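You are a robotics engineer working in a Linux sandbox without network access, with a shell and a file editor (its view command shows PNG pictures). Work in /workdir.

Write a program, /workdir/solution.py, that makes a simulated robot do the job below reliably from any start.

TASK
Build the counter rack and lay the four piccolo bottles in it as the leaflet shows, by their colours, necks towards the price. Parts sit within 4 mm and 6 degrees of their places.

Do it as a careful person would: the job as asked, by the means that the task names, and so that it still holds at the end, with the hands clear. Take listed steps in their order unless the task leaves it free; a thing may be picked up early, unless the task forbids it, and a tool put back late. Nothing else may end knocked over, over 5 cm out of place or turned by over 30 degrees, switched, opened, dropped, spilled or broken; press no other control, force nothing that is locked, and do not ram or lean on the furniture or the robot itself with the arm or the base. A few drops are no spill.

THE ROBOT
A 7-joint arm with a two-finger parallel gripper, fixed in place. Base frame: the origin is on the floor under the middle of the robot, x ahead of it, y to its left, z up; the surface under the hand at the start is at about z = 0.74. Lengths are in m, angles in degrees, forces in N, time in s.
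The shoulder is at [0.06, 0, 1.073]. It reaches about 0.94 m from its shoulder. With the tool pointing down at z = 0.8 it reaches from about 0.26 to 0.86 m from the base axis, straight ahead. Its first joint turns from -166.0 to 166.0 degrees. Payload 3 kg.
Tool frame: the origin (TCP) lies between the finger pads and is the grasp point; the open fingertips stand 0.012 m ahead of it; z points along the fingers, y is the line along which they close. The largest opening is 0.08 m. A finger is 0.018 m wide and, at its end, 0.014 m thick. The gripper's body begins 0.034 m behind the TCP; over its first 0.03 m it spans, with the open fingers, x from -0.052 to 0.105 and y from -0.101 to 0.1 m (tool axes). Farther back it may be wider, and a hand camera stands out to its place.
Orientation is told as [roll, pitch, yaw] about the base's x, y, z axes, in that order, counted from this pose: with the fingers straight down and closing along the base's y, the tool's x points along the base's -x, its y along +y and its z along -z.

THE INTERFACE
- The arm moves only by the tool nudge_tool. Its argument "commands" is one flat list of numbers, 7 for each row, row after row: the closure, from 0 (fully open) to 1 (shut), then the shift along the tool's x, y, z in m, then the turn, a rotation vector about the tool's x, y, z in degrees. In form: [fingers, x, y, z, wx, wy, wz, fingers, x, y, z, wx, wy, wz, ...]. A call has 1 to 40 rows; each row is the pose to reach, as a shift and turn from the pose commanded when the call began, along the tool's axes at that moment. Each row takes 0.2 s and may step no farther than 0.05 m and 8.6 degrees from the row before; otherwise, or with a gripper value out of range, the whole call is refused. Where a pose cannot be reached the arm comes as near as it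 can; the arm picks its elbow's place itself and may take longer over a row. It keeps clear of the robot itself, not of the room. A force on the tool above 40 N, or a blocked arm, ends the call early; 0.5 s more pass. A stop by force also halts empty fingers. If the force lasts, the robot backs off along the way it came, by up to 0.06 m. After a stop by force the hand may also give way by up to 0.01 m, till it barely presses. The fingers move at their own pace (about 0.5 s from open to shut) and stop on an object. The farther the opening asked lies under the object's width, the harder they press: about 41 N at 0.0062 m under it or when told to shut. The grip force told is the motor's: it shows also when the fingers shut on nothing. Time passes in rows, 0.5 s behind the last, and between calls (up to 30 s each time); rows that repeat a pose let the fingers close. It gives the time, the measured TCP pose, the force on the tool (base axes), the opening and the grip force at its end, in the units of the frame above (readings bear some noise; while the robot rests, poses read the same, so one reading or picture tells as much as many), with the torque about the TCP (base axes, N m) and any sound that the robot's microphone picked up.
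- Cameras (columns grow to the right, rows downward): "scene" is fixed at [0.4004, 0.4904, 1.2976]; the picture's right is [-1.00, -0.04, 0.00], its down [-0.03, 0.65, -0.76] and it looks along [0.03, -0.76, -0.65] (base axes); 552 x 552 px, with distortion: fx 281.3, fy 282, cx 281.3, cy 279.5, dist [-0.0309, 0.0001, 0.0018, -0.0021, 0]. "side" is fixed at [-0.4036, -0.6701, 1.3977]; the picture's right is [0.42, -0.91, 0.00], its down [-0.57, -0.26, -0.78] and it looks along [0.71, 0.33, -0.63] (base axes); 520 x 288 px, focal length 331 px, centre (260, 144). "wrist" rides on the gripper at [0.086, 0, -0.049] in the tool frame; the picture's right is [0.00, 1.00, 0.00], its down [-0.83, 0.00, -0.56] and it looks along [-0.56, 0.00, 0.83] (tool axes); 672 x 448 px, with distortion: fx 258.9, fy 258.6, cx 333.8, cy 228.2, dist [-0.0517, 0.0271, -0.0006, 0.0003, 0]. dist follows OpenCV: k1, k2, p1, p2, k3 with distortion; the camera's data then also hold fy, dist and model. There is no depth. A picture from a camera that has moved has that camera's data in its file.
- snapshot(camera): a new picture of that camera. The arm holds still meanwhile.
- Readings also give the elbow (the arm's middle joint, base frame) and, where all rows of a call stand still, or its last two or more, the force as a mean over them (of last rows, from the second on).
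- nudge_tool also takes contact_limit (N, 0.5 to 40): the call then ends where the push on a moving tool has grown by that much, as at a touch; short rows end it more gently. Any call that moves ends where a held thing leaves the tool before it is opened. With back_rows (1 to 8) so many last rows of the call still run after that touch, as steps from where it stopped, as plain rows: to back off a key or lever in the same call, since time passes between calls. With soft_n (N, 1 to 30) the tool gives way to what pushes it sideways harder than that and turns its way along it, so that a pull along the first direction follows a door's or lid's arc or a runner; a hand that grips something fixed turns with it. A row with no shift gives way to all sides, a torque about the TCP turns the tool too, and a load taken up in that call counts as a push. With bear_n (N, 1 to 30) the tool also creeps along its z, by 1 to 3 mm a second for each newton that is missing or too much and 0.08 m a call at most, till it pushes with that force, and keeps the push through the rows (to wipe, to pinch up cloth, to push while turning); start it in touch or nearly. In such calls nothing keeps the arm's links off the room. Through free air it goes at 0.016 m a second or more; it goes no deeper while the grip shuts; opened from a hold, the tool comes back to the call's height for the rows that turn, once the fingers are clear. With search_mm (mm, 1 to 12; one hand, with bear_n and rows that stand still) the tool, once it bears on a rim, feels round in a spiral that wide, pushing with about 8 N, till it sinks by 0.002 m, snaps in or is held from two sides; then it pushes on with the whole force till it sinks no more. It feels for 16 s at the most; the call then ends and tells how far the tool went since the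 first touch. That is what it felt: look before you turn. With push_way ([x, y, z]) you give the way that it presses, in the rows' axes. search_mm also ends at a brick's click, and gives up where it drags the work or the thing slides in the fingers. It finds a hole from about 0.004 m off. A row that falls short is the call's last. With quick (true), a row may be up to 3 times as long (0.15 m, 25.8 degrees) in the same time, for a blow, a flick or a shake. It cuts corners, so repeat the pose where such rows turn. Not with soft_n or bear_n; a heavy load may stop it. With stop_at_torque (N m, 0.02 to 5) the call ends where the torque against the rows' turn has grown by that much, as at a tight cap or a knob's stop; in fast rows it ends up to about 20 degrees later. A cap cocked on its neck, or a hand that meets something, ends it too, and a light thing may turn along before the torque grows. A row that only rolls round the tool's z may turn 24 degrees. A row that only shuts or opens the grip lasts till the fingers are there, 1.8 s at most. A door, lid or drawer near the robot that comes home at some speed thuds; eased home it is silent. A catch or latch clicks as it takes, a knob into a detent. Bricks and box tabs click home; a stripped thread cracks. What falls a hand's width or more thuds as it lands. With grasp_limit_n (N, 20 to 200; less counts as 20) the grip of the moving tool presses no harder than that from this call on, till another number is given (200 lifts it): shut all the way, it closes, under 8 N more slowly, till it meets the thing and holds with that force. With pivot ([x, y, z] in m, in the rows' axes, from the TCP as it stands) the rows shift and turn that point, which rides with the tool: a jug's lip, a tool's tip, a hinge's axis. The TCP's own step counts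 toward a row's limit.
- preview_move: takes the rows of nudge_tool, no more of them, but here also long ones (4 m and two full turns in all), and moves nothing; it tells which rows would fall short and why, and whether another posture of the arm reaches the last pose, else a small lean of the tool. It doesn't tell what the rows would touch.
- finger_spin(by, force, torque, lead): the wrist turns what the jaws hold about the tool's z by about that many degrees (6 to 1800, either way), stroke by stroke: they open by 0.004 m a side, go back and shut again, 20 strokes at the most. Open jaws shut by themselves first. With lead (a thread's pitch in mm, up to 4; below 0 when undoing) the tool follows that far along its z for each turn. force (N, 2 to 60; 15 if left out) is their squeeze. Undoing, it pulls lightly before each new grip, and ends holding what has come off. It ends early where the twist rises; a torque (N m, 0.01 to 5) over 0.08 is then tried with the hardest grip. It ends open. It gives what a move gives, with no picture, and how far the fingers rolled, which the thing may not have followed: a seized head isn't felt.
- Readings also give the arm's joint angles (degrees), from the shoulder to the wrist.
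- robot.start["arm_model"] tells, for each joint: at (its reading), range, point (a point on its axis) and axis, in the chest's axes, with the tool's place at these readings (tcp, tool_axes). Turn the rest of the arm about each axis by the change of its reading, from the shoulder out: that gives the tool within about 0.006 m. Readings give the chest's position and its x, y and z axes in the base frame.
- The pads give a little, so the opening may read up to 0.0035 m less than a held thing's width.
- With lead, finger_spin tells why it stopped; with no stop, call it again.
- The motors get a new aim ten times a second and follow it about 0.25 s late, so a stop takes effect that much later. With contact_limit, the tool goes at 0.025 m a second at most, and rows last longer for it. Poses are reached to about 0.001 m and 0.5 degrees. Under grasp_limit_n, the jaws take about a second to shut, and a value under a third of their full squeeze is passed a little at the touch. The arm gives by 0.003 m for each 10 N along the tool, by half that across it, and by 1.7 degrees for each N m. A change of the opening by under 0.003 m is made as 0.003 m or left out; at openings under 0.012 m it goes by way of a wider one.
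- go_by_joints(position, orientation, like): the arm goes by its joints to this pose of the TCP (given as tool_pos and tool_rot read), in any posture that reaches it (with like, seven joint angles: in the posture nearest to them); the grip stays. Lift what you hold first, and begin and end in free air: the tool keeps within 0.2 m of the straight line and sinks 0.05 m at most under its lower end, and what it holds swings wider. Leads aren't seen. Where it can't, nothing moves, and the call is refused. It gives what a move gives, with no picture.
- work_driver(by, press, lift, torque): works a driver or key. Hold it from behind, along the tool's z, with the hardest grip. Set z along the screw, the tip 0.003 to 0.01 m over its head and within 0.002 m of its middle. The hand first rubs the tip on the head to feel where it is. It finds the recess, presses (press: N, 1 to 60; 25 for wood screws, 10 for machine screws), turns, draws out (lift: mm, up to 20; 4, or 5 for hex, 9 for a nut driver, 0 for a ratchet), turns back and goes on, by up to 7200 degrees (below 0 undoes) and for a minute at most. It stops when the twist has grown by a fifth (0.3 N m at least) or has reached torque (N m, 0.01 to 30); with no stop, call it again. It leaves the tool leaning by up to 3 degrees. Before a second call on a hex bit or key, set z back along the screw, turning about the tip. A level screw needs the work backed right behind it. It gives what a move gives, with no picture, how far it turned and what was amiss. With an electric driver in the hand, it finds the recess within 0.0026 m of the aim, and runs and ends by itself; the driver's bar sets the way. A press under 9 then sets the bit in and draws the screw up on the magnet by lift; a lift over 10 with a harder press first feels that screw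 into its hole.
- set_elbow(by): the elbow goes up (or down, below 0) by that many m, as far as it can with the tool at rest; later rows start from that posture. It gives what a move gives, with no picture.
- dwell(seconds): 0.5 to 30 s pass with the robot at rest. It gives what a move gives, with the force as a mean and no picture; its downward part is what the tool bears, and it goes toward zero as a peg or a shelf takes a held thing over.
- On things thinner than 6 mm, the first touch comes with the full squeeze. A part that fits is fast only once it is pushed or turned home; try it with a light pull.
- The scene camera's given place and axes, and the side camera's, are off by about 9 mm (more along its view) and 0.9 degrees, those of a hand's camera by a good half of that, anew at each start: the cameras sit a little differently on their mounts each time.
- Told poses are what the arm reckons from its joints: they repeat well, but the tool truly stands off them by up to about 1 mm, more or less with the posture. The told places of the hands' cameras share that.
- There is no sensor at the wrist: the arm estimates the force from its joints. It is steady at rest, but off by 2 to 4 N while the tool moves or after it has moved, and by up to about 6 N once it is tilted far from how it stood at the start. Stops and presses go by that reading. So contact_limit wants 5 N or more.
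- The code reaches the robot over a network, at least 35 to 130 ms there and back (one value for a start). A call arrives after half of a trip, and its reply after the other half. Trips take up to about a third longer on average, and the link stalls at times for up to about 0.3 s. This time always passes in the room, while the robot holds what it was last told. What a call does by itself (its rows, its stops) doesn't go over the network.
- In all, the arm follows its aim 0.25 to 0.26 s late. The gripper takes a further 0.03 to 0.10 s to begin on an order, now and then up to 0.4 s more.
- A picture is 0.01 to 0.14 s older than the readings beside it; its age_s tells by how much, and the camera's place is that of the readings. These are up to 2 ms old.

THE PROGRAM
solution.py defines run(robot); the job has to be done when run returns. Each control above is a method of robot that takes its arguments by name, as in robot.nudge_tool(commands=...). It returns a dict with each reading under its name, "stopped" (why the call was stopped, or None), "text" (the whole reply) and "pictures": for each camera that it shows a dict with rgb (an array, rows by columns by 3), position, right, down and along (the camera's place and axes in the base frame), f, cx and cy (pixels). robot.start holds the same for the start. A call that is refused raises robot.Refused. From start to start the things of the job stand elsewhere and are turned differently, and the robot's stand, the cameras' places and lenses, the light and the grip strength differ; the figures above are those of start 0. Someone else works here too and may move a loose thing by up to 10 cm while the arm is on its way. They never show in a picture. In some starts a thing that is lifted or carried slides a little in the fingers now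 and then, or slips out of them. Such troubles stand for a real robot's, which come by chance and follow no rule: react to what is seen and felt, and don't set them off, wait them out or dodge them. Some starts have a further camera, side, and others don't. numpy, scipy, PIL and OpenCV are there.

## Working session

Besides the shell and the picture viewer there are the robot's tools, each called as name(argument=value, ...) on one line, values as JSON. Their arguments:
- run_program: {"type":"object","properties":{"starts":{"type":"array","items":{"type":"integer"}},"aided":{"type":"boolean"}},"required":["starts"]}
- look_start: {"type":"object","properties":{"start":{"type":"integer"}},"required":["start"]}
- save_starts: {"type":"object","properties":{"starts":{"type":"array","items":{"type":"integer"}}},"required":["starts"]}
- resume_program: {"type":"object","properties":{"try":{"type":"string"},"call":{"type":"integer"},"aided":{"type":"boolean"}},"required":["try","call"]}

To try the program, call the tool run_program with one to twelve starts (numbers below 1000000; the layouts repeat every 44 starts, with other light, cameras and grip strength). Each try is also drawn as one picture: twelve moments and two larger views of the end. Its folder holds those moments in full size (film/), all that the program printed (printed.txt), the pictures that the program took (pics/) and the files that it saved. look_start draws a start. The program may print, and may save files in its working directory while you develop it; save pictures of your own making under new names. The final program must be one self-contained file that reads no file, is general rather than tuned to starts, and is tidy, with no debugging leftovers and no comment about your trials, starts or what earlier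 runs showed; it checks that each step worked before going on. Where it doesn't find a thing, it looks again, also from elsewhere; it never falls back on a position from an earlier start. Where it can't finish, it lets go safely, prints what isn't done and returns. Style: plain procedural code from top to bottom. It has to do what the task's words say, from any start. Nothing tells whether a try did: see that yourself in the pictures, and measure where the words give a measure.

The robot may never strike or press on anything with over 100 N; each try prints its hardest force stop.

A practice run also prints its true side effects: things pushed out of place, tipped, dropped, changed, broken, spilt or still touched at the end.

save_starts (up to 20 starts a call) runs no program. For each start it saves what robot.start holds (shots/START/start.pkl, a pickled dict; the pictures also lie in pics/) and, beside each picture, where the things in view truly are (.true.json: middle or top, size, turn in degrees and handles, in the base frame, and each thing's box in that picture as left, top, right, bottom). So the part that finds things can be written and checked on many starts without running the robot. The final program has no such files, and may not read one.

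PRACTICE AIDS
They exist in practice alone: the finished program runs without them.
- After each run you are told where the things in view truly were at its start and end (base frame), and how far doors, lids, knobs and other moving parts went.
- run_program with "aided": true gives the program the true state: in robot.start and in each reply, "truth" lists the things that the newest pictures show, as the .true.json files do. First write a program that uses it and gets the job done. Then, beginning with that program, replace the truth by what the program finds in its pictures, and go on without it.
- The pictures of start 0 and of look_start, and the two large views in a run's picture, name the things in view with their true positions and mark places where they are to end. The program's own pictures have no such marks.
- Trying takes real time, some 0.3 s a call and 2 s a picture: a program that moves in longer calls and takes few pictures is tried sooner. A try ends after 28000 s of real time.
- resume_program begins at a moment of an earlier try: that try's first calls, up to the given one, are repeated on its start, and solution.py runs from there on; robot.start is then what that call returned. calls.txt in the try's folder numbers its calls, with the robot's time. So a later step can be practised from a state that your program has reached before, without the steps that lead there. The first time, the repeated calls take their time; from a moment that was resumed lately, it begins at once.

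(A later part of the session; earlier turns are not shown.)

View /workdir/tmp/m.png

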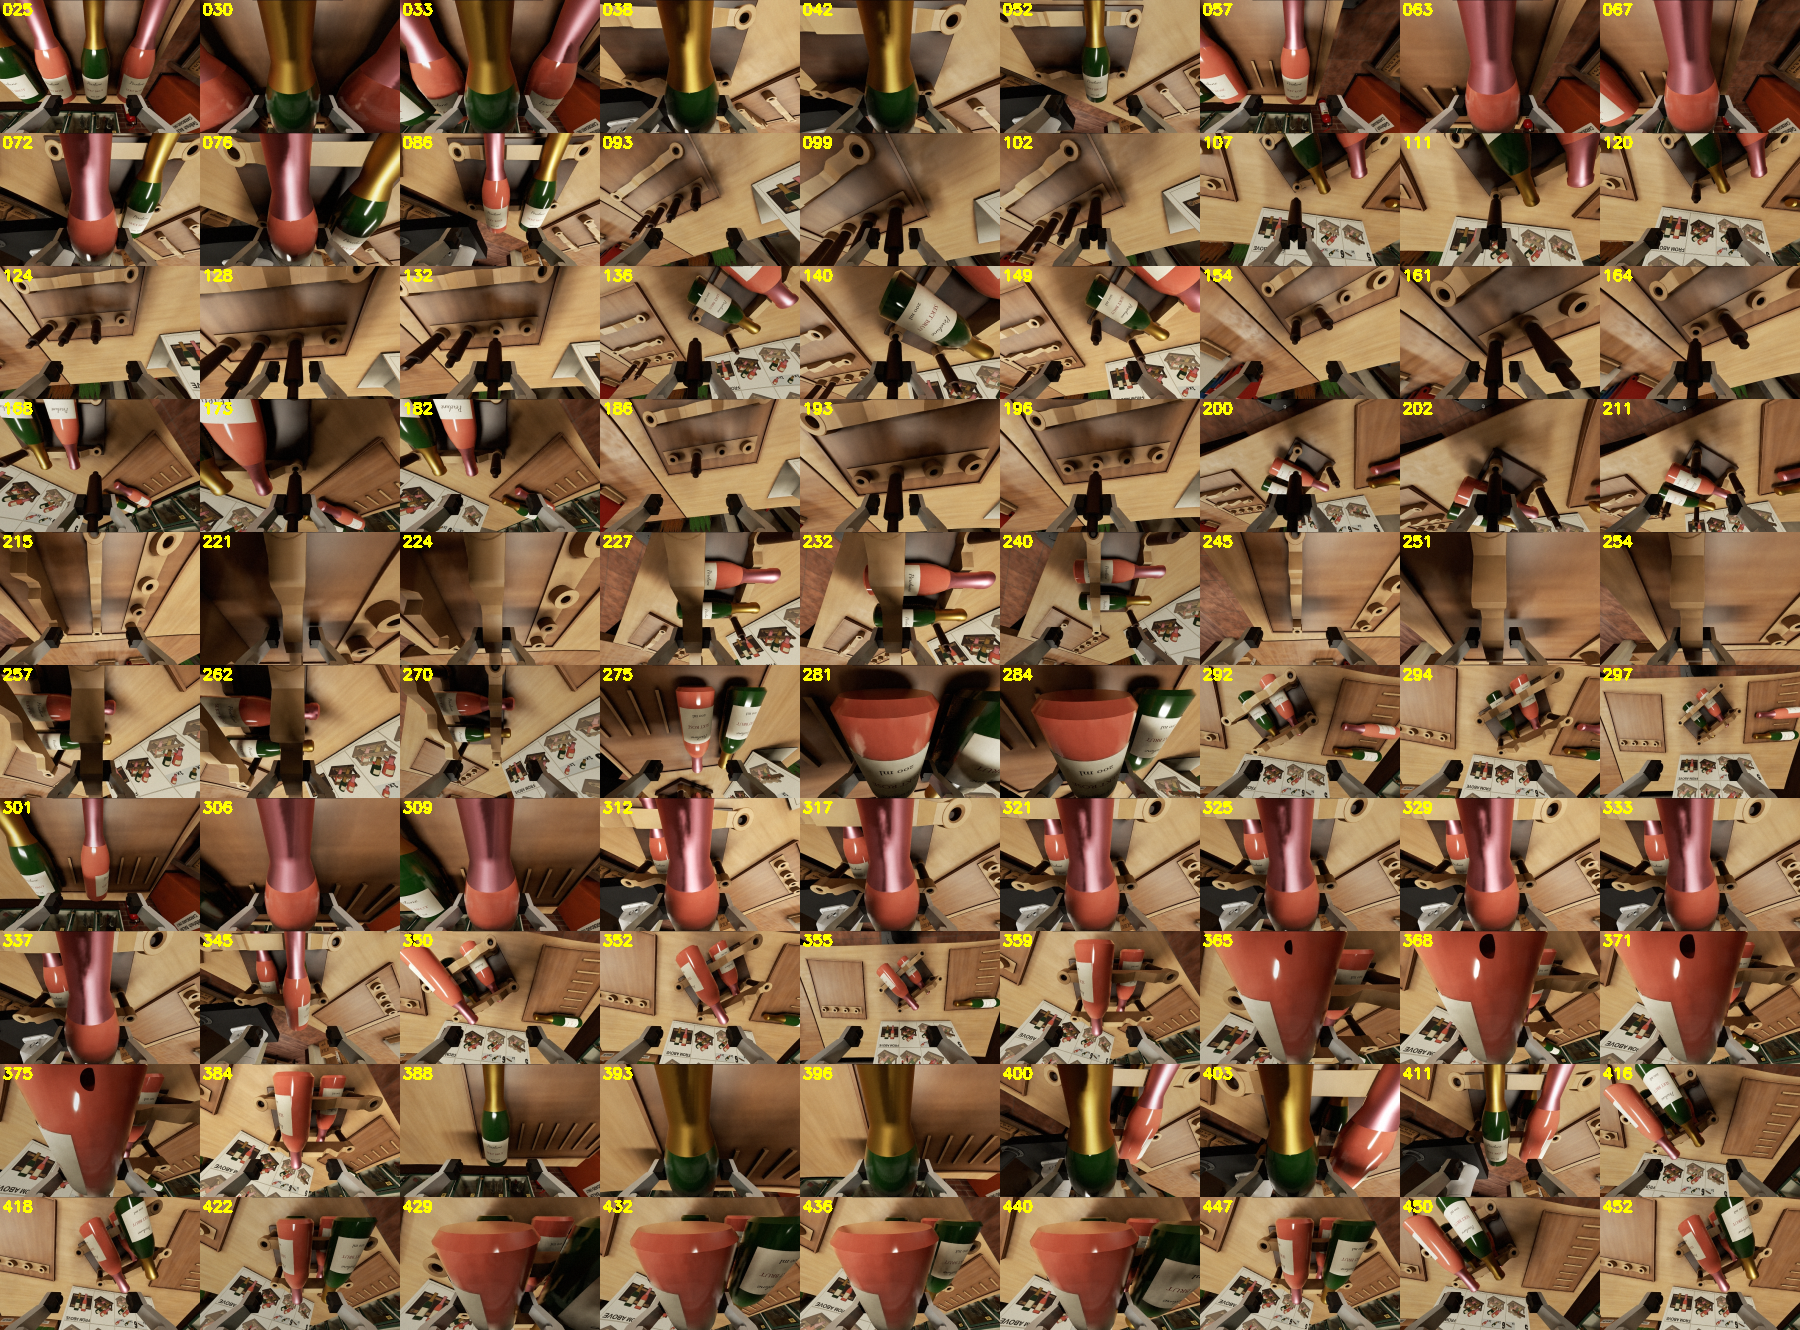

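```bash
cd /workdir && ./build.sh tmp/devhook.py
```

```text
1516 solution.py
```

run_program(starts=[448,447,444], aided=true)

```text
start 448: the program ran to its end; ended at 417 s after 308 calls; force stops 0; side effects: none; picture: runs/065_start448/film.png
truly, at the start (base frame, m): rack plinth middle [0.332, 0.383, 0.767], turned 174.0 degrees; rack post middle [0.635, 0.286, 0.798], turned -49.0 degrees; rack post middle [0.674, 0.241, 0.798], turned -49.0 degrees; rack post middle [0.714, 0.196, 0.798], turned -49.0 degrees; rack post middle [0.754, 0.151, 0.798], turned -49.0 degrees; low cradle rail middle [0.627, 0.159, 0.762], turned -49.0 degrees; tall cradle rail middle [0.559, 0.099, 0.768], turned -49.0 degrees; piccolo bottle middle [0.061, 0.599, 0.775], turned 47.0 degrees; piccolo bottle middle [0.011, 0.545, 0.775], turned 47.0 degrees; piccolo bottle middle [0.112, 0.653, 0.775], turned 47.0 degrees; piccolo bottle middle [0.162, 0.707, 0.775], turned 47.0 degrees; parts board middle [0.619, 0.152, 0.754], turned -49.0 degrees
truly, at the end (base frame, m): rack plinth middle [0.332, 0.383, 0.767], turned 174.0 degrees; rack post middle [0.437, 0.431, 0.807], turned -5.0 degrees; rack post middle [0.426, 0.317, 0.807], turned -60.0 degrees; rack post middle [0.227, 0.337, 0.807], turned -55.0 degrees; rack post middle [0.238, 0.45, 0.807], turned 25.0 degrees; low cradle rail middle [0.326, 0.327, 0.849], turned -6.0 degrees; tall cradle rail middle [0.337, 0.441, 0.855], turned -5.0 degrees; piccolo bottle middle [0.292, 0.385, 0.876], turned 174.0 degrees; piccolo bottle middle [0.291, 0.383, 0.796], turned 174.0 degrees; piccolo bottle middle [0.371, 0.377, 0.876], turned 174.0 degrees; piccolo bottle middle [0.371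, 0.375, 0.796], turned 174.0 degrees; leaflet middle [0.524, 0.647, 0.873], turned -46.0 degrees; parts board middle [0.619, 0.152, 0.754], turned -49.0 degrees
placed 10 pics 70 cpu 41 err 0 1 1 0 2 1 1 2 2 2

start 447: the program ran to its end; ended at 481 s after 314 calls; force stops 0; side effects: none; picture: runs/065_start447/film.png
truly, at the start (base frame, m): rack plinth middle [0.517, 0.099, 0.767], turned 144.0 degrees; rack post middle [0.635, -0.148, 0.798], turned -100.0 degrees; rack post middle [0.625, -0.207, 0.798], turned -100.0 degrees; rack post middle [0.615, -0.266, 0.798], turned -100.0 degrees; rack post middle [0.605, -0.325, 0.798], turned -100.0 degrees; low cradle rail middle [0.531, -0.221, 0.762], turned -100.0 degrees; tall cradle rail middle [0.443, -0.206, 0.768], turned -100.0 degrees; piccolo bottle middle [0.502, 0.478, 0.775], turned 4.0 degrees; piccolo bottle middle [0.429, 0.473, 0.775], turned 4.0 degrees; piccolo bottle middle [0.576, 0.483, 0.775], turned 4.0 degrees; piccolo bottle middle [0.65, 0.489, 0.775], turned 4.0 degrees
truly, at the end (base frame, m): rack plinth middle [0.517, 0.099, 0.767], turned 144.0 degrees; rack post middle [0.631, 0.087, 0.807], turned -100.0 degrees; rack post middle [0.565, -0.005, 0.807], turned -70.0 degrees; rack post middle [0.469, 0.204, 0.807], turned -20.0 degrees; rack post middle [0.403, 0.112, 0.807], turned -89.0 degrees; low cradle rail middle [0.484, 0.054, 0.849], turned -36.0 degrees; tall cradle rail middle [0.551, 0.145, 0.855], turned -36.0 degrees; piccolo bottle middle [0.483, 0.12, 0.876], turned 144.0 degrees; piccolo bottle middle [0.547, 0.071, 0.876], turned 144.0 degrees; piccolo bottle middle [0.482, 0.119, 0.796], turned 144.0 degrees; piccolo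 bottle middle [0.547, 0.073, 0.796], turned 144.0 degrees; leaflet middle [0.842, 0.143, 0.873], turned -89.0 degrees; parts board middle [0.521, -0.22, 0.754], turned -100.0 degrees
placed 10 pics 72 cpu 46 err 1 0 1 1 1 1 1 1 1 1

start 444: the program ran to its end; ended at 432 s after 301 calls; force stops 0; side effects: none; picture: runs/065_start444/film.png
truly, at the start (base frame, m): rack plinth middle [0.369, 0.429, 0.767], turned -20.0 degrees; rack post middle [0.582, 0.347, 0.798], turned -40.0 degrees; rack post middle [0.628, 0.308, 0.798], turned -40.0 degrees; rack post middle [0.674, 0.27, 0.798], turned -40.0 degrees; rack post middle [0.721, 0.232, 0.798], turned -40.0 degrees; low cradle rail middle [0.576, 0.219, 0.762], turned 138.0 degrees; tall cradle rail middle [0.536, 0.151, 0.768], turned -40.0 degrees; piccolo bottle middle [0.117, 0.637, 0.775], turned 37.0 degrees; piccolo bottle middle [0.058, 0.593, 0.775], turned 37.0 degrees; piccolo bottle middle [0.176, 0.682, 0.775], turned 37.0 degrees; piccolo bottle middle [0.236, 0.726, 0.775], turned 37.0 degrees; parts board middle [0.147, 0.657, 0.747], turned -53.0 degrees; parts board middle [0.587, 0.212, 0.754], turned -40.0 degrees; leaflet middle [0.664, 0.615, 0.873], turned -59.0 degrees
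truly, at the end (base frame, m): rack plinth middle [0.369, 0.429, 0.767], turned -20.0 degrees; rack post middle [0.294, 0.517, 0.807], turned -91.0 degrees; rack post middle [0.444, 0.342, 0.807], turned 1.0 degrees; rack post middle [0.256, 0.409, 0.807], turned -8.0 degrees; rack post middle [0.482, 0.449, 0.807], turned -19.0 degrees; low cradle rail middle [0.388, 0.482, 0.849], turned 160.0 degrees; tall cradle rail middle [0.35, 0.376, 0.855], turned -20.0 degrees; piccolo bottle middle [0.333, 0.446, 0.796], turned -20.0 degrees; piccolo bottle middle [0.408, 0.42, 0.796], turned -20.0 degrees; piccolo bottle middle [0.333, 0.446, 0.876], turned -20.0 degrees; piccolo bottle middle [0.408, 0.419, 0.876], turned -20.0 degrees; leaflet middle [0.664, 0.615, 0.873], turned -59.0 degrees; parts board middle [0.587, 0.212, 0.754], turned -40.0 degrees
placed 10 pics 71 cpu 49 err 0 1 1 1 1 1 1 1 0 0
```

```bash
cd /workdir && ./build.sh && export OMP_NUM_THREADS=1 && cat > tmp/off.py <<'E'
import sys; sys.path.insert(0,'/workdir/tmp')
from h import *
import json
def lp(d,n,opening=.08):
    f=glob.glob(f'{d}/pics/{n:03d}_wrist.png')[0]; pic=json.load(open(f[:-4]+'.json')); pic['rgb']=cv2.imread(f)[:,:,::-1].copy()
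    for k in('position','right','down','along'): pic[k]=np.array(pic[k])
    H=hand_from(pic); state.lens=np.linalg.inv(H)@told_pose(pic); v=make_view(pic,H,opening); v.rgb=pic['rgb']; return v
def setup(d,x,y,yaw,calib,nplaced):
    state.placed={}; state.loose=[]; state.held=None; state.mount=np.zeros(6); update_rack_model()
    state.rack=SimpleNamespace(kind='rack',pose=make_pose((x,y,TABLE),yaw=yaw))
    views=[lp(d,n) for n in calib]
    for _ in range(3):
        fits=[fit_plinth(v,state.rack.pose) for v in views]; state.rack.pose=calibrate(views,fits)
    state.placed={i:STEPS[i] for i in range(nplaced)}; update_rack_model()
E
ls runs/064_start448/pics | grep wrist.png | head -9 | tr '\n' ' '; cat runs/064_start448/pics/345_wrist.json | head -c 600
```

```text
1442 solution.py
000_wrist.png 002_wrist.png 005_wrist.png 007_wrist.png 010_wrist.png 014_wrist.png 018_wrist.png 021_wrist.png 025_wrist.png {"position": [0.3793, 0.4365, 1.0024], "right": [0.9942, -0.1061, -0.0107], "down": [-0.0791, -0.8007, 0.5937], "along": [-0.0716, -0.5895, -0.8046], "f": 258.9, "cx": 333.8, "cy": 228.2, "fy": 258.6, "dist": [-0.0517, 0.0271, -0.0006, 0.0003, 0], "model": "radial", "age_s": 0.088}
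```

```bash
cd /workdir && export OMP_NUM_THREADS=1 && cat > tmp/t1.py <<'E'
from off import *
d='runs/064_start448'
setup(d,.332,.383,174,(5,7,10,14),8); print(state.rack.pose[:3,3],state.mount)
slot=state.rack.pose@STEPS[8][1]
ims=[]
for n in (312,317,321,325,329,333,337,345,350,352,359,365,368,371,375,384,416,418,422,429,432,436,440,447,450,452):
    held=n in(312,317,321,325,329,333,337,368,371,375,432,436,440)
    v=lp(d,n,.052 if held else .08)
    base=slot.copy()
    if held: base[2,3]=v.hand[2,3]
    row=[]
    for s in np.arange(-.024,.025,.003):
        f=fit([v],'pink bottle',base@make_pose(UP*s),(.002,.002,.001 ,1,1,1),faces_of([state.rack]),axes=base,search=False)
        row.append((round((np.linalg.inv(base)@f.pose)[2,3]*1000),merit(f)))
    best={}
    for a,m in row: best[a]=max(best.get(a,-1),m)
    top=sorted(best.items(),key=lambda x:-x[1])[:5]
    f=locate(v,SimpleNamespace(kind='pink bottle',pose=base))
    print(n,'H' if held else ' ','locate',np.round((np.linalg.inv(base)@f.pose)[:3,3]*1000,1),f'{merit(f):+.2f}','|',' '.join(f'{a}:{m:+.2f}' for a,m in top))
    if n in (321,345,359,371,384,416,422,436,447): ims.append(draw(v,[f],1))
cv2.imwrite('tmp/m.png',np.vstack([np.hstack(ims[i:i+3]) for i in (0,3,6)]))
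E
PYTHONPATH=tmp python tmp/t1.py
```

```text
Traceback (most recent call last):
  File "/workdir/tmp/t1.py", line 1, in <module>
    from off import *
  File "/workdir/tmp/off.py", line 2, in <module>
    from h import *
  File "/workdir/tmp/h.py", line 2, in <module>
    import numpy as np,cv2
ModuleNotFoundError: No module named 'cv2'
```

View /workdir/tmp/m.png

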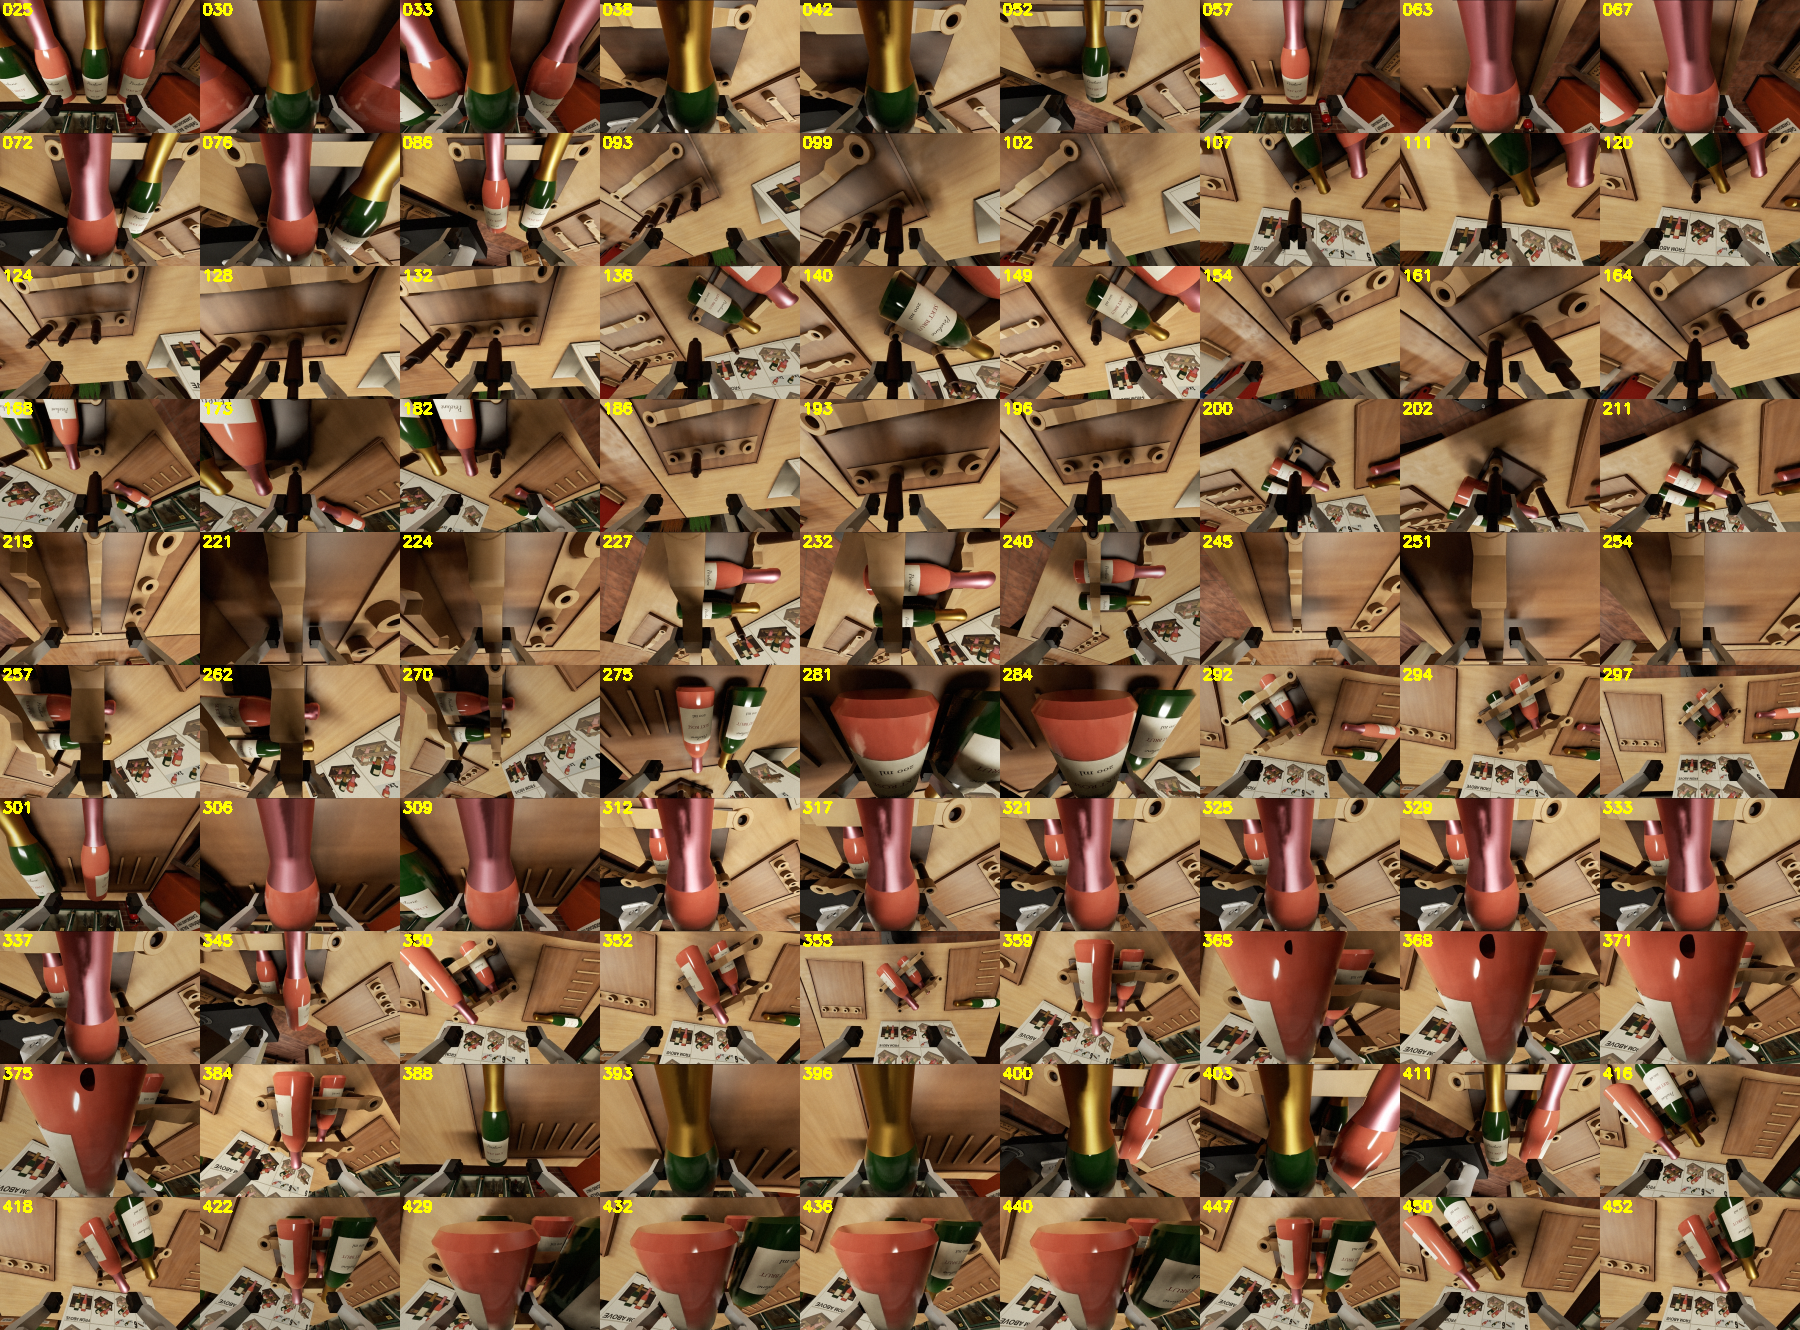

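```bash
cd /workdir && export OMP_NUM_THREADS=1 && python tmp/t1.py
```

```text
[0.333 0.382 0.74 ] [0.006 0.    0.005 0.124 0.157 0.01 ]
312 H locate [-0.4 -0.1  0.4] +0.17 | 0:+0.16 -3:-0.01 -6:-0.06 -9:-0.08 -12:-0.10
317 H locate [-0.3 -0.1 -4.3] +0.11 | -3:+0.08 -6:+0.04 -9:-0.02 -15:-0.08 -11:-0.12
321 H locate [  1.   -0.  -13.7] -0.00 | -10:+0.00 -15:-0.06 18:-0.09 -18:-0.09 6:-0.12
325 H locate [  0.8  -0.3 -13.6] -0.00 | -7:+0.08 -9:-0.09 -12:-0.10 18:-0.13 15:-0.15
329 H locate [  1.2   0.4 -18.1] -0.11 | -15:-0.13 -8:-0.13 -6:-0.14 -2:-0.15 -1:-0.16
333 H locate [  1.3  -0.5 -19.2] -0.06 | -2:-0.15 -18:-0.15 -12:-0.15 21:-0.16 -6:-0.17
337 H locate [ 0.5 -1.6 -5.7] -0.11 | -6:+0.14 15:-0.10 -9:-0.12 6:-0.14 12:-0.14
345   locate [ 0.   0.4 -8.7] +0.21 | -9:+0.21 -8:+0.18 -11:-0.05 12:-0.10 9:-0.11
350   locate [-1.4 -0.3 -8. ] +0.17 | -7:+0.12 -8:+0.10 -11:-0.13 8:-0.13 6:-0.16
352   locate [-0.7  0.5 -7.7] +0.17 | -8:+0.17 11:-0.10 -11:-0.11 14:-0.12 -3:-0.12
359   locate [-0.9 -0.8 -3.9] +0.02 | -7:+0.12 -4:+0.02 -9:-0.08 -18:-0.10 -12:-0.11
365   locate [ -1.8   0.2 -20.8] +0.16 | -15:-0.01 -9:-0.01 -12:-0.02 -6:-0.03 -18:-0.04
368 H locate [ -1.8  -1.5 -21. ] +0.15 | -9:+0.19 -12:+0.12 -21:-0.03 -18:-0.03 -6:-0.04
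371 H locate [-0.3 -0.5 -0.8] +0.20 | -3:+0.16 0:+0.14 3:+0.04 -21:-0.02 -18:-0.02
375 H locate [ 0.  -0.7  0.4] +0.22 | 0:+0.25 3:+0.20 -3:+0.17 -9:+0.12 6:+0.06
384   locate [-0.7  1.5  1.5] +0.06 | 6:-0.01 3:-0.07 0:-0.10 8:-0.11 -15:-0.13
416   locate [-1.2 -0.6  4.1] +0.17 | 5:+0.16 4:+0.04 1:-0.15 9:-0.17 21:-0.17
418   locate [-0.4  0.6  3.8] +0.16 | 4:+0.16 2:+0.04 8:-0.12 21:-0.15 15:-0.16
422   locate [-0.5  1.4  0.8] +0.09 | 1:+0.09 6:+0.03 8:+0.01 3:+0.00 -2:-0.00
429   locate [ -1.4  -0.  -17.7] +0.06 | -9:+0.09 -12:-0.04 0:-0.06 -18:-0.07 -3:-0.07
432 H locate [ -1.1  -0.5 -18.2] +0.09 | -12:+0.07 -15:+0.07 -9:+0.04 -6:-0.00 6:-0.04
436 H locate [ -0.5   0.2 -16.4] +0.00 | -15:+0.02 -12:+0.01 -3:-0.02 0:-0.02 -18:-0.03
440 H locate [  0.2  -0.3 -17.3] +0.07 | -18:+0.06 0:+0.06 -24:+0.03 -12:+0.03 -15:-0.00
447   locate [-0.6  1.   0.2] +0.18 | 0:+0.18 -3:+0.01 3:+0.00 -5:-0.03 9:-0.10
450   locate [-1.7 -0.4  0.2] +0.20 | 0:+0.20 2:-0.02 -2:-0.08 19:-0.15 13:-0.16
452   locate [-0.3  0.4 -0.1] +0.16 | 0:+0.15 -2:+0.04 3:-0.04 19:-0.10 21:-0.12
```

```bash
cd /workdir && export OMP_NUM_THREADS=1 && cat > tmp/t2.py <<'E'
from off import *
d='runs/064_start448'
setup(d,.332,.383,174,(5,7,10,14),8)
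R0=state.rack.pose.copy(); slot=R0@STEPS[8][1]
def ps(p): return ' '.join(f'{x*1000:.1f}' for x in p[:3,3])+' | '+' '.join(f'{x:.1f}' for x in Rotation.from_matrix(p[:3,:3]).as_euler('xyz',degrees=True))
v=lp(d,312,.052); base=slot.copy(); base[2,3]=v.hand[2,3]
f=locate(v,SimpleNamespace(kind='pink bottle',pose=base))
state.held=SimpleNamespace(kind='pink bottle',pose=np.linalg.inv(v.hand)@f.pose); print(ps(state.held.pose))
ims=[]
for n in (309,312,317,321,325,329,333,337):
    v=lp(d,n,.052); state.hand=v.hand
    ok=measure_hold(v); 
    r=locate_rack(v) if n>309 else R0
    f=best_fit([v],'rack',[r],(0.003, 0.003, 0.001, 0.3, 0.3, 1),screens_for(state.rack))
    print(n,ok,'hold',ps(state.held.pose),'  rack',ps(np.linalg.inv(R0)@r),f'{merit(f):+.2f}/{f.extent:.0f}','  hand',ps(np.linalg.inv(R0)@v.hand))
    if n in(317,329): ims.append(draw(v,[SimpleNamespace(kind='rack',pose=r),SimpleNamespace(kind='pink bottle',pose=v.hand@state.held.pose)],1))
cv2.imwrite('tmp/m2.png',np.hstack(ims))
E
python tmp/t2.py
```

```text
17.4 0.3 0.3 | -89.3 -0.1 -89.9
309 True hold 17.4 0.4 0.3 | -89.3 -0.0 -89.9   rack 0.0 0.0 0.0 | -0.0 0.0 -0.0 -0.55/0   hand 283.8 -230.9 70.8 | -179.7 -0.8 143.0
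312 True hold 17.4 0.3 0.3 | -89.3 -0.0 -89.9   rack -0.3 0.4 0.2 | 0.1 0.1 -0.1 +0.06/876   hand -40.2 21.0 181.4 | -179.9 -0.7 -89.5
317 True hold 17.5 0.3 0.3 | -89.3 -0.0 -89.9   rack -0.4 0.4 0.3 | 0.1 0.2 -0.1 +0.03/801   hand -39.9 25.9 160.2 | -179.3 -0.5 -90.1
321 True hold 17.6 0.3 0.3 | -89.3 -0.1 -89.9   rack -0.7 0.4 0.1 | 0.1 0.2 -0.0 +0.03/850   hand -38.7 31.4 164.7 | -179.4 -1.0 -90.0
325 True hold 17.6 0.3 0.3 | -89.3 -0.1 -89.9   rack 0.2 -0.0 0.5 | -0.1 -0.0 -0.1 +0.03/810   hand -38.9 30.2 165.1 | -179.1 0.9 -90.1
329 True hold 17.4 0.3 0.3 | -89.3 -0.0 -89.9   rack 0.0 0.1 0.3 | 0.1 -0.0 -0.2 +0.05/816   hand -37.9 29.9 170.1 | -179.6 -0.4 -90.1
333 True hold 17.7 0.3 0.3 | -89.4 -0.1 -89.9   rack -0.4 0.1 0.2 | 0.1 0.2 -0.1 +0.04/820   hand -38.3 29.8 165.0 | -179.6 -0.5 -90.1
337 True hold 17.5 0.3 0.3 | -89.3 -0.1 -89.9   rack 0.5 -0.3 0.3 | -0.1 -0.1 -0.1 +0.04/802   hand -38.7 29.6 165.2 | -179.4 1.3 -90.6
```

```bash
cd /workdir && export OMP_NUM_THREADS=1 && nproc && cat > tmp/bb.py <<'E'
import sys; sys.path.insert(0,'/workdir/tmp')
from h import *
import multiprocessing as mp
def job(f):
    try: r=pickle.load(open(f,'rb'))
    except Exception: return []
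    st=r.get('state')
    if not st or not r.get('truth') or not st.get('rack') or not r.get('last'): return []
    H=make_pose(r['last']['tool_pos'],*r['last']['tool_rot'])@FINGERS_DOWN
    B=[t for t in r['truth'] if 'piccolo' in t['name'] and np.linalg.norm(H[:3,3]-t['centre'])<.16 and abs(t['tilt']-90)<6]
    if not B or not np.any(r['mount']): return []
    v=ld(f); state.mount=r['mount']; state.rack=st['rack']; state.placed=dict(st['placed']); state.hand=H; state.held=st['held']
    t=min(B,key=lambda t:np.linalg.norm(H[:3,3]+H[:3,2]*.04-t['centre']))
    true=make_pose(t['centre'],roll=90,yaw=t['yaw']); 
    state.loose=[p for p in st['loose'] if np.linalg.norm(p.pose[:3,3]-t['centre'])>.03]
    if any(np.linalg.norm((state.rack.pose@p)[:3,3]-t['centre'])<.03 and 'bottle' in k and state.held is not None for k,p in state.placed.values()): return []
    state.placed={n:(k,p) for n,(k,p) in state.placed.items() if np.linalg.norm((state.rack.pose@p)[:3,3]-t['centre'])>.03}; update_rack_model()
    rng=np.random.default_rng(abs(hash(f[-20:]))%1000 if 0 else sum(map(ord,f))); out=[]
    held=state.held is not None and 'bottle' in state.held.kind and np.linalg.norm((H@state.held.pose)[:3,3]-t['centre'])<.03
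    if state.held is not None and not held: return []
    dist=np.linalg.norm(H[:3,3]-t['centre'])
    if not held and dist<.05: return []
    for s in (rng.normal()*.001,rng.uniform(.003,.01)*rng.choice([-1,1])):
        t0=time.process_time()
        if held:
            p=H@st['held'].pose; p[:3,3]=t['centre']; p=p@make_pose(UP*s)
            state.held=SimpleNamespace(kind=st['held'].kind,pose=np.linalg.inv(H)@p); measure_hold(v); p=H@state.held.pose
        else: p=locate(v,SimpleNamespace(kind='pink bottle',pose=true@make_pose(UP*s))).pose
        out.append(((p[:3,3]-t['centre'])@true[:3,2]*1000,time.process_time()-t0))
    toward=(H[:3,0]@true[:3,2])>0
    return [(f,held,dist<.11,toward,out[0][0],out[1][0],out[1][1])]
if __name__=='__main__':
    fs=sorted(glob.glob('runs/0[4-6]*/[0-9][0-9][0-9].pkl'))[::int(sys.argv[2])]
    with mp.Pool(os.cpu_count()) as p: R=sum(p.map(job,fs,8),[])
    pickle.dump(R,open(sys.argv[1],'wb'))
    for held,near,tw in ((1,1,1),(1,1,0),(0,1,1),(0,1,0),(0,0,None)):
        E=np.abs([r[4:] for r in R if r[1]==held and r[2]==near and tw in(None,r[3])]).reshape(-1,3)
        print('held' if held else 'free','near' if near else 'far','neck' if tw else 'base',len(E),'good prior >2.5: %d >10: %d'%((E[:,0]>2.5).sum(),(E[:,0]>10).sum()),' bad prior >2.5: %d >10: %d'%((E[:,1]>2.5).sum(),(E[:,1]>10).sum()),'cpu %.2f'%E[:,2].mean())
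E
ls runs/0[4-6]*/[0-9][0-9][0-9].pkl | wc -l; time python tmp/bb.py tmp/bb_old.pkl 2
```

```text
1
6949
held near neck 284 good prior >2.5: 2 >10: 0  bad prior >2.5: 128 >10: 4 cpu 0.06
held near base 12 good prior >2.5: 0 >10: 0  bad prior >2.5: 11 >10: 3 cpu 0.17
free near neck 194 good prior >2.5: 3 >10: 3  bad prior >2.5: 27 >10: 18 cpu 0.08
free near base 12 good prior >2.5: 0 >10: 0  bad prior >2.5: 3 >10: 0 cpu 0.10
free far base 204 good prior >2.5: 3 >10: 2  bad prior >2.5: 13 >10: 2 cpu 0.09
real	1m19.087s
user	1m49.101s
sys	0m7.792s
```

```bash
cd /workdir && export OMP_NUM_THREADS=1 && python - <<'E'
import sys; sys.path.insert(0,'tmp')
from sub import *
subf('src/b_vision.py','best_fit','''def best_fit(views, kind, poses, doubt, screens=(), axes=np.eye(4)):
    """The best of the fits from several poses; a bottle, which shows few edges across it, is also slid along its axis."""
    slides = np.linspace(-0.012, 0.012, 9) if kind.endswith("bottle") else [0]
    fits = [fit(views, kind, poses[0] @ make_pose(UP * slide), doubt, screens, axes, search=False) for slide in slides]
    return max(fits + [fit(views, kind, pose, doubt, screens, axes) for pose in poses], key=lambda found: found.support)
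''')
E
grep -n -A7 'def best_fit' src/b_vision.py; time python tmp/bb.py tmp/bb_A.pkl 2
```

```text
162:def best_fit(views, kind, poses, doubt, screens=(), axes=np.eye(4)):
163-    """The best of the fits from several poses; a bottle, which shows few edges across it, is also slid along its axis."""
164-    slides = np.linspace(-0.012, 0.012, 9) if kind.endswith("bottle") else [0]
165-    fits = [fit(views, kind, poses[0] @ make_pose(UP * slide), doubt, screens, axes, search=False) for slide in slides]
166-    return max(fits + [fit(views, kind, pose, doubt, screens, axes) for pose in poses], key=lambda found: found.support)
167-
168-
169-def calibrate(views, fits):
held near neck 284 good prior >2.5: 26 >10: 0  bad prior >2.5: 50 >10: 0 cpu 0.09
held near base 12 good prior >2.5: 1 >10: 1  bad prior >2.5: 5 >10: 5 cpu 0.10
free near neck 194 good prior >2.5: 4 >10: 3  bad prior >2.5: 5 >10: 4 cpu 0.18
free near base 12 good prior >2.5: 0 >10: 0  bad prior >2.5: 0 >10: 0 cpu 0.23
free far base 204 good prior >2.5: 2 >10: 2  bad prior >2.5: 2 >10: 2 cpu 0.20
real	1m55.667s
user	3m39.954s
sys	0m4.569s
```

```bash
cd /workdir && export OMP_NUM_THREADS=1 && python - <<'E'
s=open('tmp/bb.py').read()
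s=s.replace("def job(f):","""LOG=[]
_fit=S.fit
def spy(views,kind,pose,doubt,screens=(),axes=np.eye(4),search=True):
    r=_fit(views,kind,pose,doubt,screens,axes,search); LOG.append((search,r.support,r.pose)); return r
S.fit=spy
def job(f):""")
s=s.replace("t0=time.process_time()\n","t0=time.process_time(); LOG.clear()\n")
s=s.replace("*1000,time.process_time()-t0))","*1000,time.process_time()-t0,s,[(a,b,(c[:3,3]-t['centre'])@true[:3,2]*1000,(c[2,3]-t['centre'][2])*1000) for a,b,c in LOG]))")
s=s.replace("out[1][1])]","out[1][1],out)]").replace("r[4:] for","r[4:7] for")
open('tmp/bb.py','w').write(s)
E
python tmp/bb.py tmp/bb_A.pkl 2 >/dev/null; python - <<'E'
import pickle,numpy as np
R=pickle.load(open('tmp/bb_A.pkl','rb'))
k=0
for r in R:
    if r[1] and (abs(r[4])>2.5 or abs(r[5])>2.5):
        k+=1
        if k%5==0:
            o=r[7][0 if abs(r[4])>2.5 else 1]; print(r[0][5:],r[3],'prior %.1f'%(o[2]*1000),' '.join(f'{c[2]:.1f}/{c[3]:.0f}:{c[1]:.2f}' for c in o[3][:11]))
E
```

```text
049_start176/013.pkl True prior -9.4 -21.2/1:0.23 -18.5/0:0.19 -15.5/0:0.21 -12.5/0:0.21 -9.0/-0:0.34 -5.8/0:0.29 -1.6/-0:0.38 -0.1/0:0.43 3.5/0:0.23 -7.6/1:0.43 -4.3/-1:0.47
049_start177/066.pkl True prior -0.3 -12.3/1:0.34 -9.5/1:0.32 -6.4/0:0.30 -3.6/1:0.43 -0.4/0:0.38 2.5/1:0.42 5.2/0:0.40 8.2/0:0.36 13.0/0:0.37 0.2/1:0.38 -0.6/-9:0.36
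050_start185/017.pkl True prior 8.7 -3.2/-0:0.35 -0.1/-0:0.34 0.7/0:0.35 5.4/0:0.24 9.2/0:0.26 11.0/0:0.26 14.1/0:0.20 18.2/0:0.18 20.2/-0:0.14 0.7/0:0.34 7.2/-9:0.30
052_start191/011.pkl True prior -7.1 -18.4/1:0.21 -16.0/0:0.22 -12.8/1:0.20 -10.2/1:0.22 -7.2/1:0.23 -3.2/-0:0.46 -1.7/1:0.38 1.4/0:0.32 4.3/-1:0.22 -0.1/0:0.33 1.4/-1:0.30
056_start198/013.pkl True prior -8.9 -20.5/0:0.26 -17.4/1:0.24 -14.6/0:0.21 -11.5/-0:0.28 -8.8/0:0.29 -5.4/-0:0.29 -2.7/-0:0.29 -0.8/-0:0.27 4.8/0:0.27 -8.9/-3:0.31 -4.7/-7:0.28
056_start198/031.pkl True prior -8.9 -20.6/0:0.24 -17.7/0:0.21 -14.4/-0:0.20 -11.5/-0:0.26 -9.0/0:0.28 -5.4/-0:0.36 -2.7/-0:0.31 -0.1/-0:0.34 3.0/-0:0.26 -6.2/1:0.43 -7.8/-0:0.36
056_start204/012.pkl True prior -7.1 -19.1/-0:0.29 -16.0/-0:0.31 -13.1/-0:0.28 -10.1/1:0.28 -7.3/-0:0.33 -3.1/-0:0.51 -1.4/-0:0.28 1.0/0:0.34 2.6/-1:0.27 -4.0/2:0.40 -5.2/-3:0.42
057_start201/012.pkl True prior -7.5 -19.8/-1:0.26 -16.4/-0:0.26 -13.7/-0:0.25 -10.5/-0:0.24 -7.8/0:0.33 -3.1/-1:0.39 -1.1/-1:0.44 0.6/-0:0.32 3.1/-0:0.31 -5.5/1:0.38 -6.6/-6:0.47
057_start202/114.pkl True prior -8.6 -20.9/-1:0.28 -17.6/-1:0.28 -15.0/0:0.28 -11.7/-1:0.29 -8.6/-1:0.35 -6.2/0:0.39 -2.4/-1:0.35 0.2/-1:0.34 3.3/-1:0.36 -3.5/0:0.48 -6.2/-3:0.36
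059_start205/021.pkl True prior -0.2 -11.9/0:0.30 -9.4/0:0.28 -6.2/0:0.36 -3.6/0:0.34 0.7/0:0.33 0.7/0:0.32 6.6/0:0.21 7.0/0:0.22 11.8/-0:0.20 0.7/0:0.33 0.8/-1:0.32
062_start87/072.pkl True prior 6.7 -4.9/-0:0.23 -1.3/-1:0.35 -0.2/0:0.32 3.1/0:0.38 6.2/1:0.19 9.9/1:0.17 12.3/1:0.19 15.6/1:0.19 18.0/2:0.20 0.4/-0:0.36 1.7/-1:0.32
063_start198/068.pkl True prior -6.1 -18.1/0:0.23 -15.2/1:0.22 -11.8/0:0.28 -9.3/0:0.33 -5.9/0:0.27 -2.2/1:0.32 0.1/0:0.33 1.4/-0:0.31 5.9/-0:0.22 -9.1/-0:0.31 -3.3/0:0.31
065_start448/012.pkl False prior 9.9 -1.9/1:0.29 0.9/1:0.39 3.9/-0:0.35 6.9/-0:0.35 9.9/-0:0.38 12.7/-0:0.41 15.7/0:0.37 18.9/1:0.36 21.8/1:0.39 9.6/1:0.36 9.6/-3:0.40
```

```bash
cd /workdir && md5sum solution.py && diff -rq src tmp/src_v064; python - <<'E'
import pickle,numpy as np
R=pickle.load(open('tmp/bb_A.pkl','rb'))
def choose(o,held,lam,step,use_slides=True):
    prior=o[2]*1000; C=o[3][:11] if held else o[3][:12]
    if not use_slides: C=[C[4]]+C[9:]
    sc=[c[1]-lam*abs(c[2]-prior)/1000-step*(abs(c[2]-prior)>1.5) for c in C]
    return C[int(np.argmax(sc))][2]
for held in (1,0):
    Q=[r for r in R if bool(r[1])==bool(held)]
    print('held' if held else 'free',len(Q))
    for lam,step,us in [(0,0,0),(0,0,1),(3,0,1),(6,0,1),(10,0,1),(15,0,1),(0,.05,1),(0,.08,1),(0,.12,1),(3,.03,1),(3,.06,1),(4,.08,1)]:
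        E=np.abs([[choose(o,held,lam,step,us) for o in r[7]] for r in Q])
        print(f'  lam {lam:2d} step {step:.2f} slides {us}: good prior >2.5 {(E[:,0]>2.5).sum():3d} >4 {(E[:,0]>4).sum():3d} | bad prior >2.5 {(E[:,1]>2.5).sum():3d} >4 {(E[:,1]>4).sum():3d}')
E
```

```text
ec6c05430746261639130081ecfc9107  solution.py
Files src/b_vision.py and tmp/src_v064/b_vision.py differ
held 296
  lam  0 step 0.00 slides 0: good prior >2.5   2 >4   0 | bad prior >2.5 148 >4 116
  lam  0 step 0.00 slides 1: good prior >2.5  27 >4  14 | bad prior >2.5  55 >4  24
  lam  3 step 0.00 slides 1: good prior >2.5  23 >4   9 | bad prior >2.5  54 >4  26
  lam  6 step 0.00 slides 1: good prior >2.5  21 >4   7 | bad prior >2.5  58 >4  32
  lam 10 step 0.00 slides 1: good prior >2.5  15 >4   4 | bad prior >2.5  64 >4  39
  lam 15 step 0.00 slides 1: good prior >2.5  12 >4   3 | bad prior >2.5  85 >4  61
  lam  0 step 0.05 slides 1: good prior >2.5  15 >4   6 | bad prior >2.5  64 >4  35
  lam  0 step 0.08 slides 1: good prior >2.5  13 >4   5 | bad prior >2.5  72 >4  45
  lam  0 step 0.12 slides 1: good prior >2.5   5 >4   3 | bad prior >2.5  94 >4  68
  lam  3 step 0.03 slides 1: good prior >2.5  17 >4   4 | bad prior >2.5  62 >4  37
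  lam  3 step 0.06 slides 1: good prior >2.5  12 >4   3 | bad prior >2.5  67 >4  43
  lam  4 step 0.08 slides 1: good prior >2.5  10 >4   2 | bad prior >2.5  84 >4  59
free 410
  lam  0 step 0.00 slides 0: good prior >2.5   6 >4   5 | bad prior >2.5  43 >4  35
  lam  0 step 0.00 slides 1: good prior >2.5   6 >4   6 | bad prior >2.5   7 >4   7
  lam  3 step 0.00 slides 1: good prior >2.5   4 >4   3 | bad prior >2.5   7 >4   7
  lam  6 step 0.00 slides 1: good prior >2.5   4 >4   3 | bad prior >2.5   8 >4   8
  lam 10 step 0.00 slides 1: good prior >2.5   3 >4   3 | bad prior >2.5  10 >4   9
  lam 15 step 0.00 slides 1: good prior >2.5   3 >4   3 | bad prior >2.5  14 >4  13
  lam  0 step 0.05 slides 1: good prior >2.5   5 >4   4 | bad prior >2.5   7 >4   7
  lam  0 step 0.08 slides 1: good prior >2.5   4 >4   3 | bad prior >2.5   8 >4   8
  lam  0 step 0.12 slides 1: good prior >2.5   4 >4   3 | bad prior >2.5   9 >4   9
  lam  3 step 0.03 slides 1: good prior >2.5   3 >4   3 | bad prior >2.5   7 >4   7
  lam  3 step 0.06 slides 1: good prior >2.5   4 >4   3 | bad prior >2.5   7 >4   7
  lam  4 step 0.08 slides 1: good prior >2.5   4 >4   3 | bad prior >2.5  10 >4  10
```

```bash
cd /workdir && python - <<'E'
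import pickle,numpy as np
R=pickle.load(open('tmp/bb_A.pkl','rb'))
Q=[r for r in R if r[1]]
def choose(o,T,gain):
    C=o[3][:11]; base=max([C[4]]+C[9:],key=lambda c:c[1]); b=max(C[:9],key=lambda c:c[1])
    return b[2] if b[1]>T and b[1]>base[1]+gain else base[2]
for T,g in [(.46,0),(.46,.05),(.46,.1),(.5,0),(.5,.05),(.5,.1),(.54,0),(.54,.05),(.58,0)]:
    E=np.abs([[choose(o,T,g) for o in r[7]] for r in Q])
    print(f'  T {T} gain {g}: good prior >2.5 {(E[:,0]>2.5).sum():3d} >4 {(E[:,0]>4).sum():3d} | bad prior >2.5 {(E[:,1]>2.5).sum():3d} >4 {(E[:,1]>4).sum():3d}')
E
```

```text
  T 0.46 gain 0: good prior >2.5   8 >4   2 | bad prior >2.5  81 >4  57
  T 0.46 gain 0.05: good prior >2.5   7 >4   1 | bad prior >2.5  83 >4  60
  T 0.46 gain 0.1: good prior >2.5   4 >4   0 | bad prior >2.5  83 >4  62
  T 0.5 gain 0: good prior >2.5   2 >4   1 | bad prior >2.5  92 >4  70
  T 0.5 gain 0.05: good prior >2.5   1 >4   0 | bad prior >2.5  93 >4  71
  T 0.5 gain 0.1: good prior >2.5   1 >4   0 | bad prior >2.5  93 >4  72
  T 0.54 gain 0: good prior >2.5   1 >4   0 | bad prior >2.5 104 >4  81
  T 0.54 gain 0.05: good prior >2.5   1 >4   0 | bad prior >2.5 105 >4  82
  T 0.58 gain 0: good prior >2.5   1 >4   0 | bad prior >2.5 116 >4  89
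```

```bash
cd /workdir && export OMP_NUM_THREADS=1 && python - <<'E'
import sys; sys.path.insert(0,'tmp')
from sub import *
subf('src/b_vision.py','best_fit','''def best_fit(views, kind, poses, doubt, screens=(), axes=np.eye(4)):
    """The best of the fits from several poses.

    A bottle shows few edges across it, so it is also slid along its axis, in case it clearly matches there.
    """
    fits = [fit(views, kind, poses[0], doubt, screens, axes, search=False)]
    fits += [fit(views, kind, pose, doubt, screens, axes) for pose in poses]
    if kind.endswith("bottle"):
        slid = [poses[0] @ make_pose(UP * side * slide) for side, slide in product((1, -1), (0.003, 0.006, 0.009, 0.012))]
        others = [fit(views, kind, pose, doubt, screens, axes, search=False) for pose in slid]
        fits += [found for found in others if found.support > max(0.5, fits[0].support + 0.04)]
    return max(fits, key=lambda found: found.support)
''')
E
awk 'length>125' src/*.py; sed -i 's/\[::int(sys.argv\[2\])\]/[int(sys.argv[3])::int(sys.argv[2])]/' tmp/bb.py; echo new, other half; python tmp/bb.py tmp/bb_B.pkl 2 1; cp src/b_vision.py tmp/b_new.py; cp tmp/src_v064/b_vision.py src/; echo old, other half; python tmp/bb.py tmp/bb_old1.pkl 2 1; cp tmp/b_new.py src/b_vision.py; python tmp/t1.py | grep -v ' H ' | cut -c1-42
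```

```text
new, other half
held near neck 282 good prior >2.5: 3 >10: 0  bad prior >2.5: 71 >10: 0 cpu 0.11
held near base 14 good prior >2.5: 0 >10: 0  bad prior >2.5: 11 >10: 5 cpu 0.09
free near neck 193 good prior >2.5: 3 >10: 3  bad prior >2.5: 6 >10: 5 cpu 0.18
free near base 11 good prior >2.5: 0 >10: 0  bad prior >2.5: 3 >10: 0 cpu 0.22
free far base 224 good prior >2.5: 4 >10: 4  bad prior >2.5: 8 >10: 6 cpu 0.20
old, other half
held near neck 282 good prior >2.5: 1 >10: 0  bad prior >2.5: 116 >10: 1 cpu 0.06
held near base 14 good prior >2.5: 0 >10: 0  bad prior >2.5: 13 >10: 1 cpu 0.11
free near neck 193 good prior >2.5: 3 >10: 3  bad prior >2.5: 24 >10: 19 cpu 0.08
free near base 11 good prior >2.5: 0 >10: 0  bad prior >2.5: 8 >10: 0 cpu 0.10
free far base 224 good prior >2.5: 5 >10: 4  bad prior >2.5: 21 >10: 7 cpu 0.09
[0.333 0.382 0.74 ] [0.006 0.    0.005 0.1
345   locate [ 0.   0.4 -8.7] +0.21 | -9:+
350   locate [-1.4 -0.3 -8. ] +0.17 | -7:+
352   locate [-0.8  0.5 -7.8] +0.17 | -8:+
359   locate [-1.   0.4 -6.6] +0.12 | -7:+
365   locate [ -1.8   0.2 -20.8] +0.16 | -
384   locate [-0.7 -1.2  7.7] +0.07 | 6:-0
416   locate [-1.2 -0.6  4.1] +0.17 | 5:+0
418   locate [-0.4  0.6  3.8] +0.16 | 4:+0
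422   locate [-0.5  1.4  0.8] +0.09 | 1:+0
429   locate [ -1.4  -0.  -17.7] +0.06 | -
447   locate [-0.6  1.   0.2] +0.18 | 0:+0
450   locate [-1.7 -0.4  0.2] +0.20 | 0:+0
452   locate [-0.3  0.4 -0.1] +0.16 | 0:+0
```

```bash
cd /workdir && export OMP_NUM_THREADS=1 && python - <<'E'
import sys; sys.path.insert(0,'tmp')
from h import *
for side in(-90,90): print(side,'tool x in the bottle frame',grip_on_round(-.02,0,side,0)[:3,0].round(2))
from sub import *
sub('src/e_plan.py','''    ways = product((-0.02, -0.035, -0.008, -0.05), range(-24, 25, 8), (-90, 90), (0, -8, 8), (0, 0.006))
    return [(abs(along + 0.02) * 100 + shallow * 600, backed(grip_on_round(along, spin, side, lean), shallow), width)
            for along, spin, side, lean, shallow in ways]
''','''    # With the neck towards the camera, a bottle's place along its axis shows best.
    ways = product((-0.02, -0.035, -0.008, -0.05), range(-24, 25, 8), (-90, 90), (0, -8, 8), (0, 0.006))
    return [(abs(along + 0.02) * 100 + shallow * 600 + 3 * (side < 0),
             backed(grip_on_round(along, spin, side, lean), shallow), width) for along, spin, side, lean, shallow in ways]
''')
E
awk 'length>125' src/*.py; ./build.sh tmp/devhook.py
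```

```text
-90 tool x in the bottle frame [ 0. -0. -1.]
90 tool x in the bottle frame [0. 0. 1.]
1526 solution.py
```

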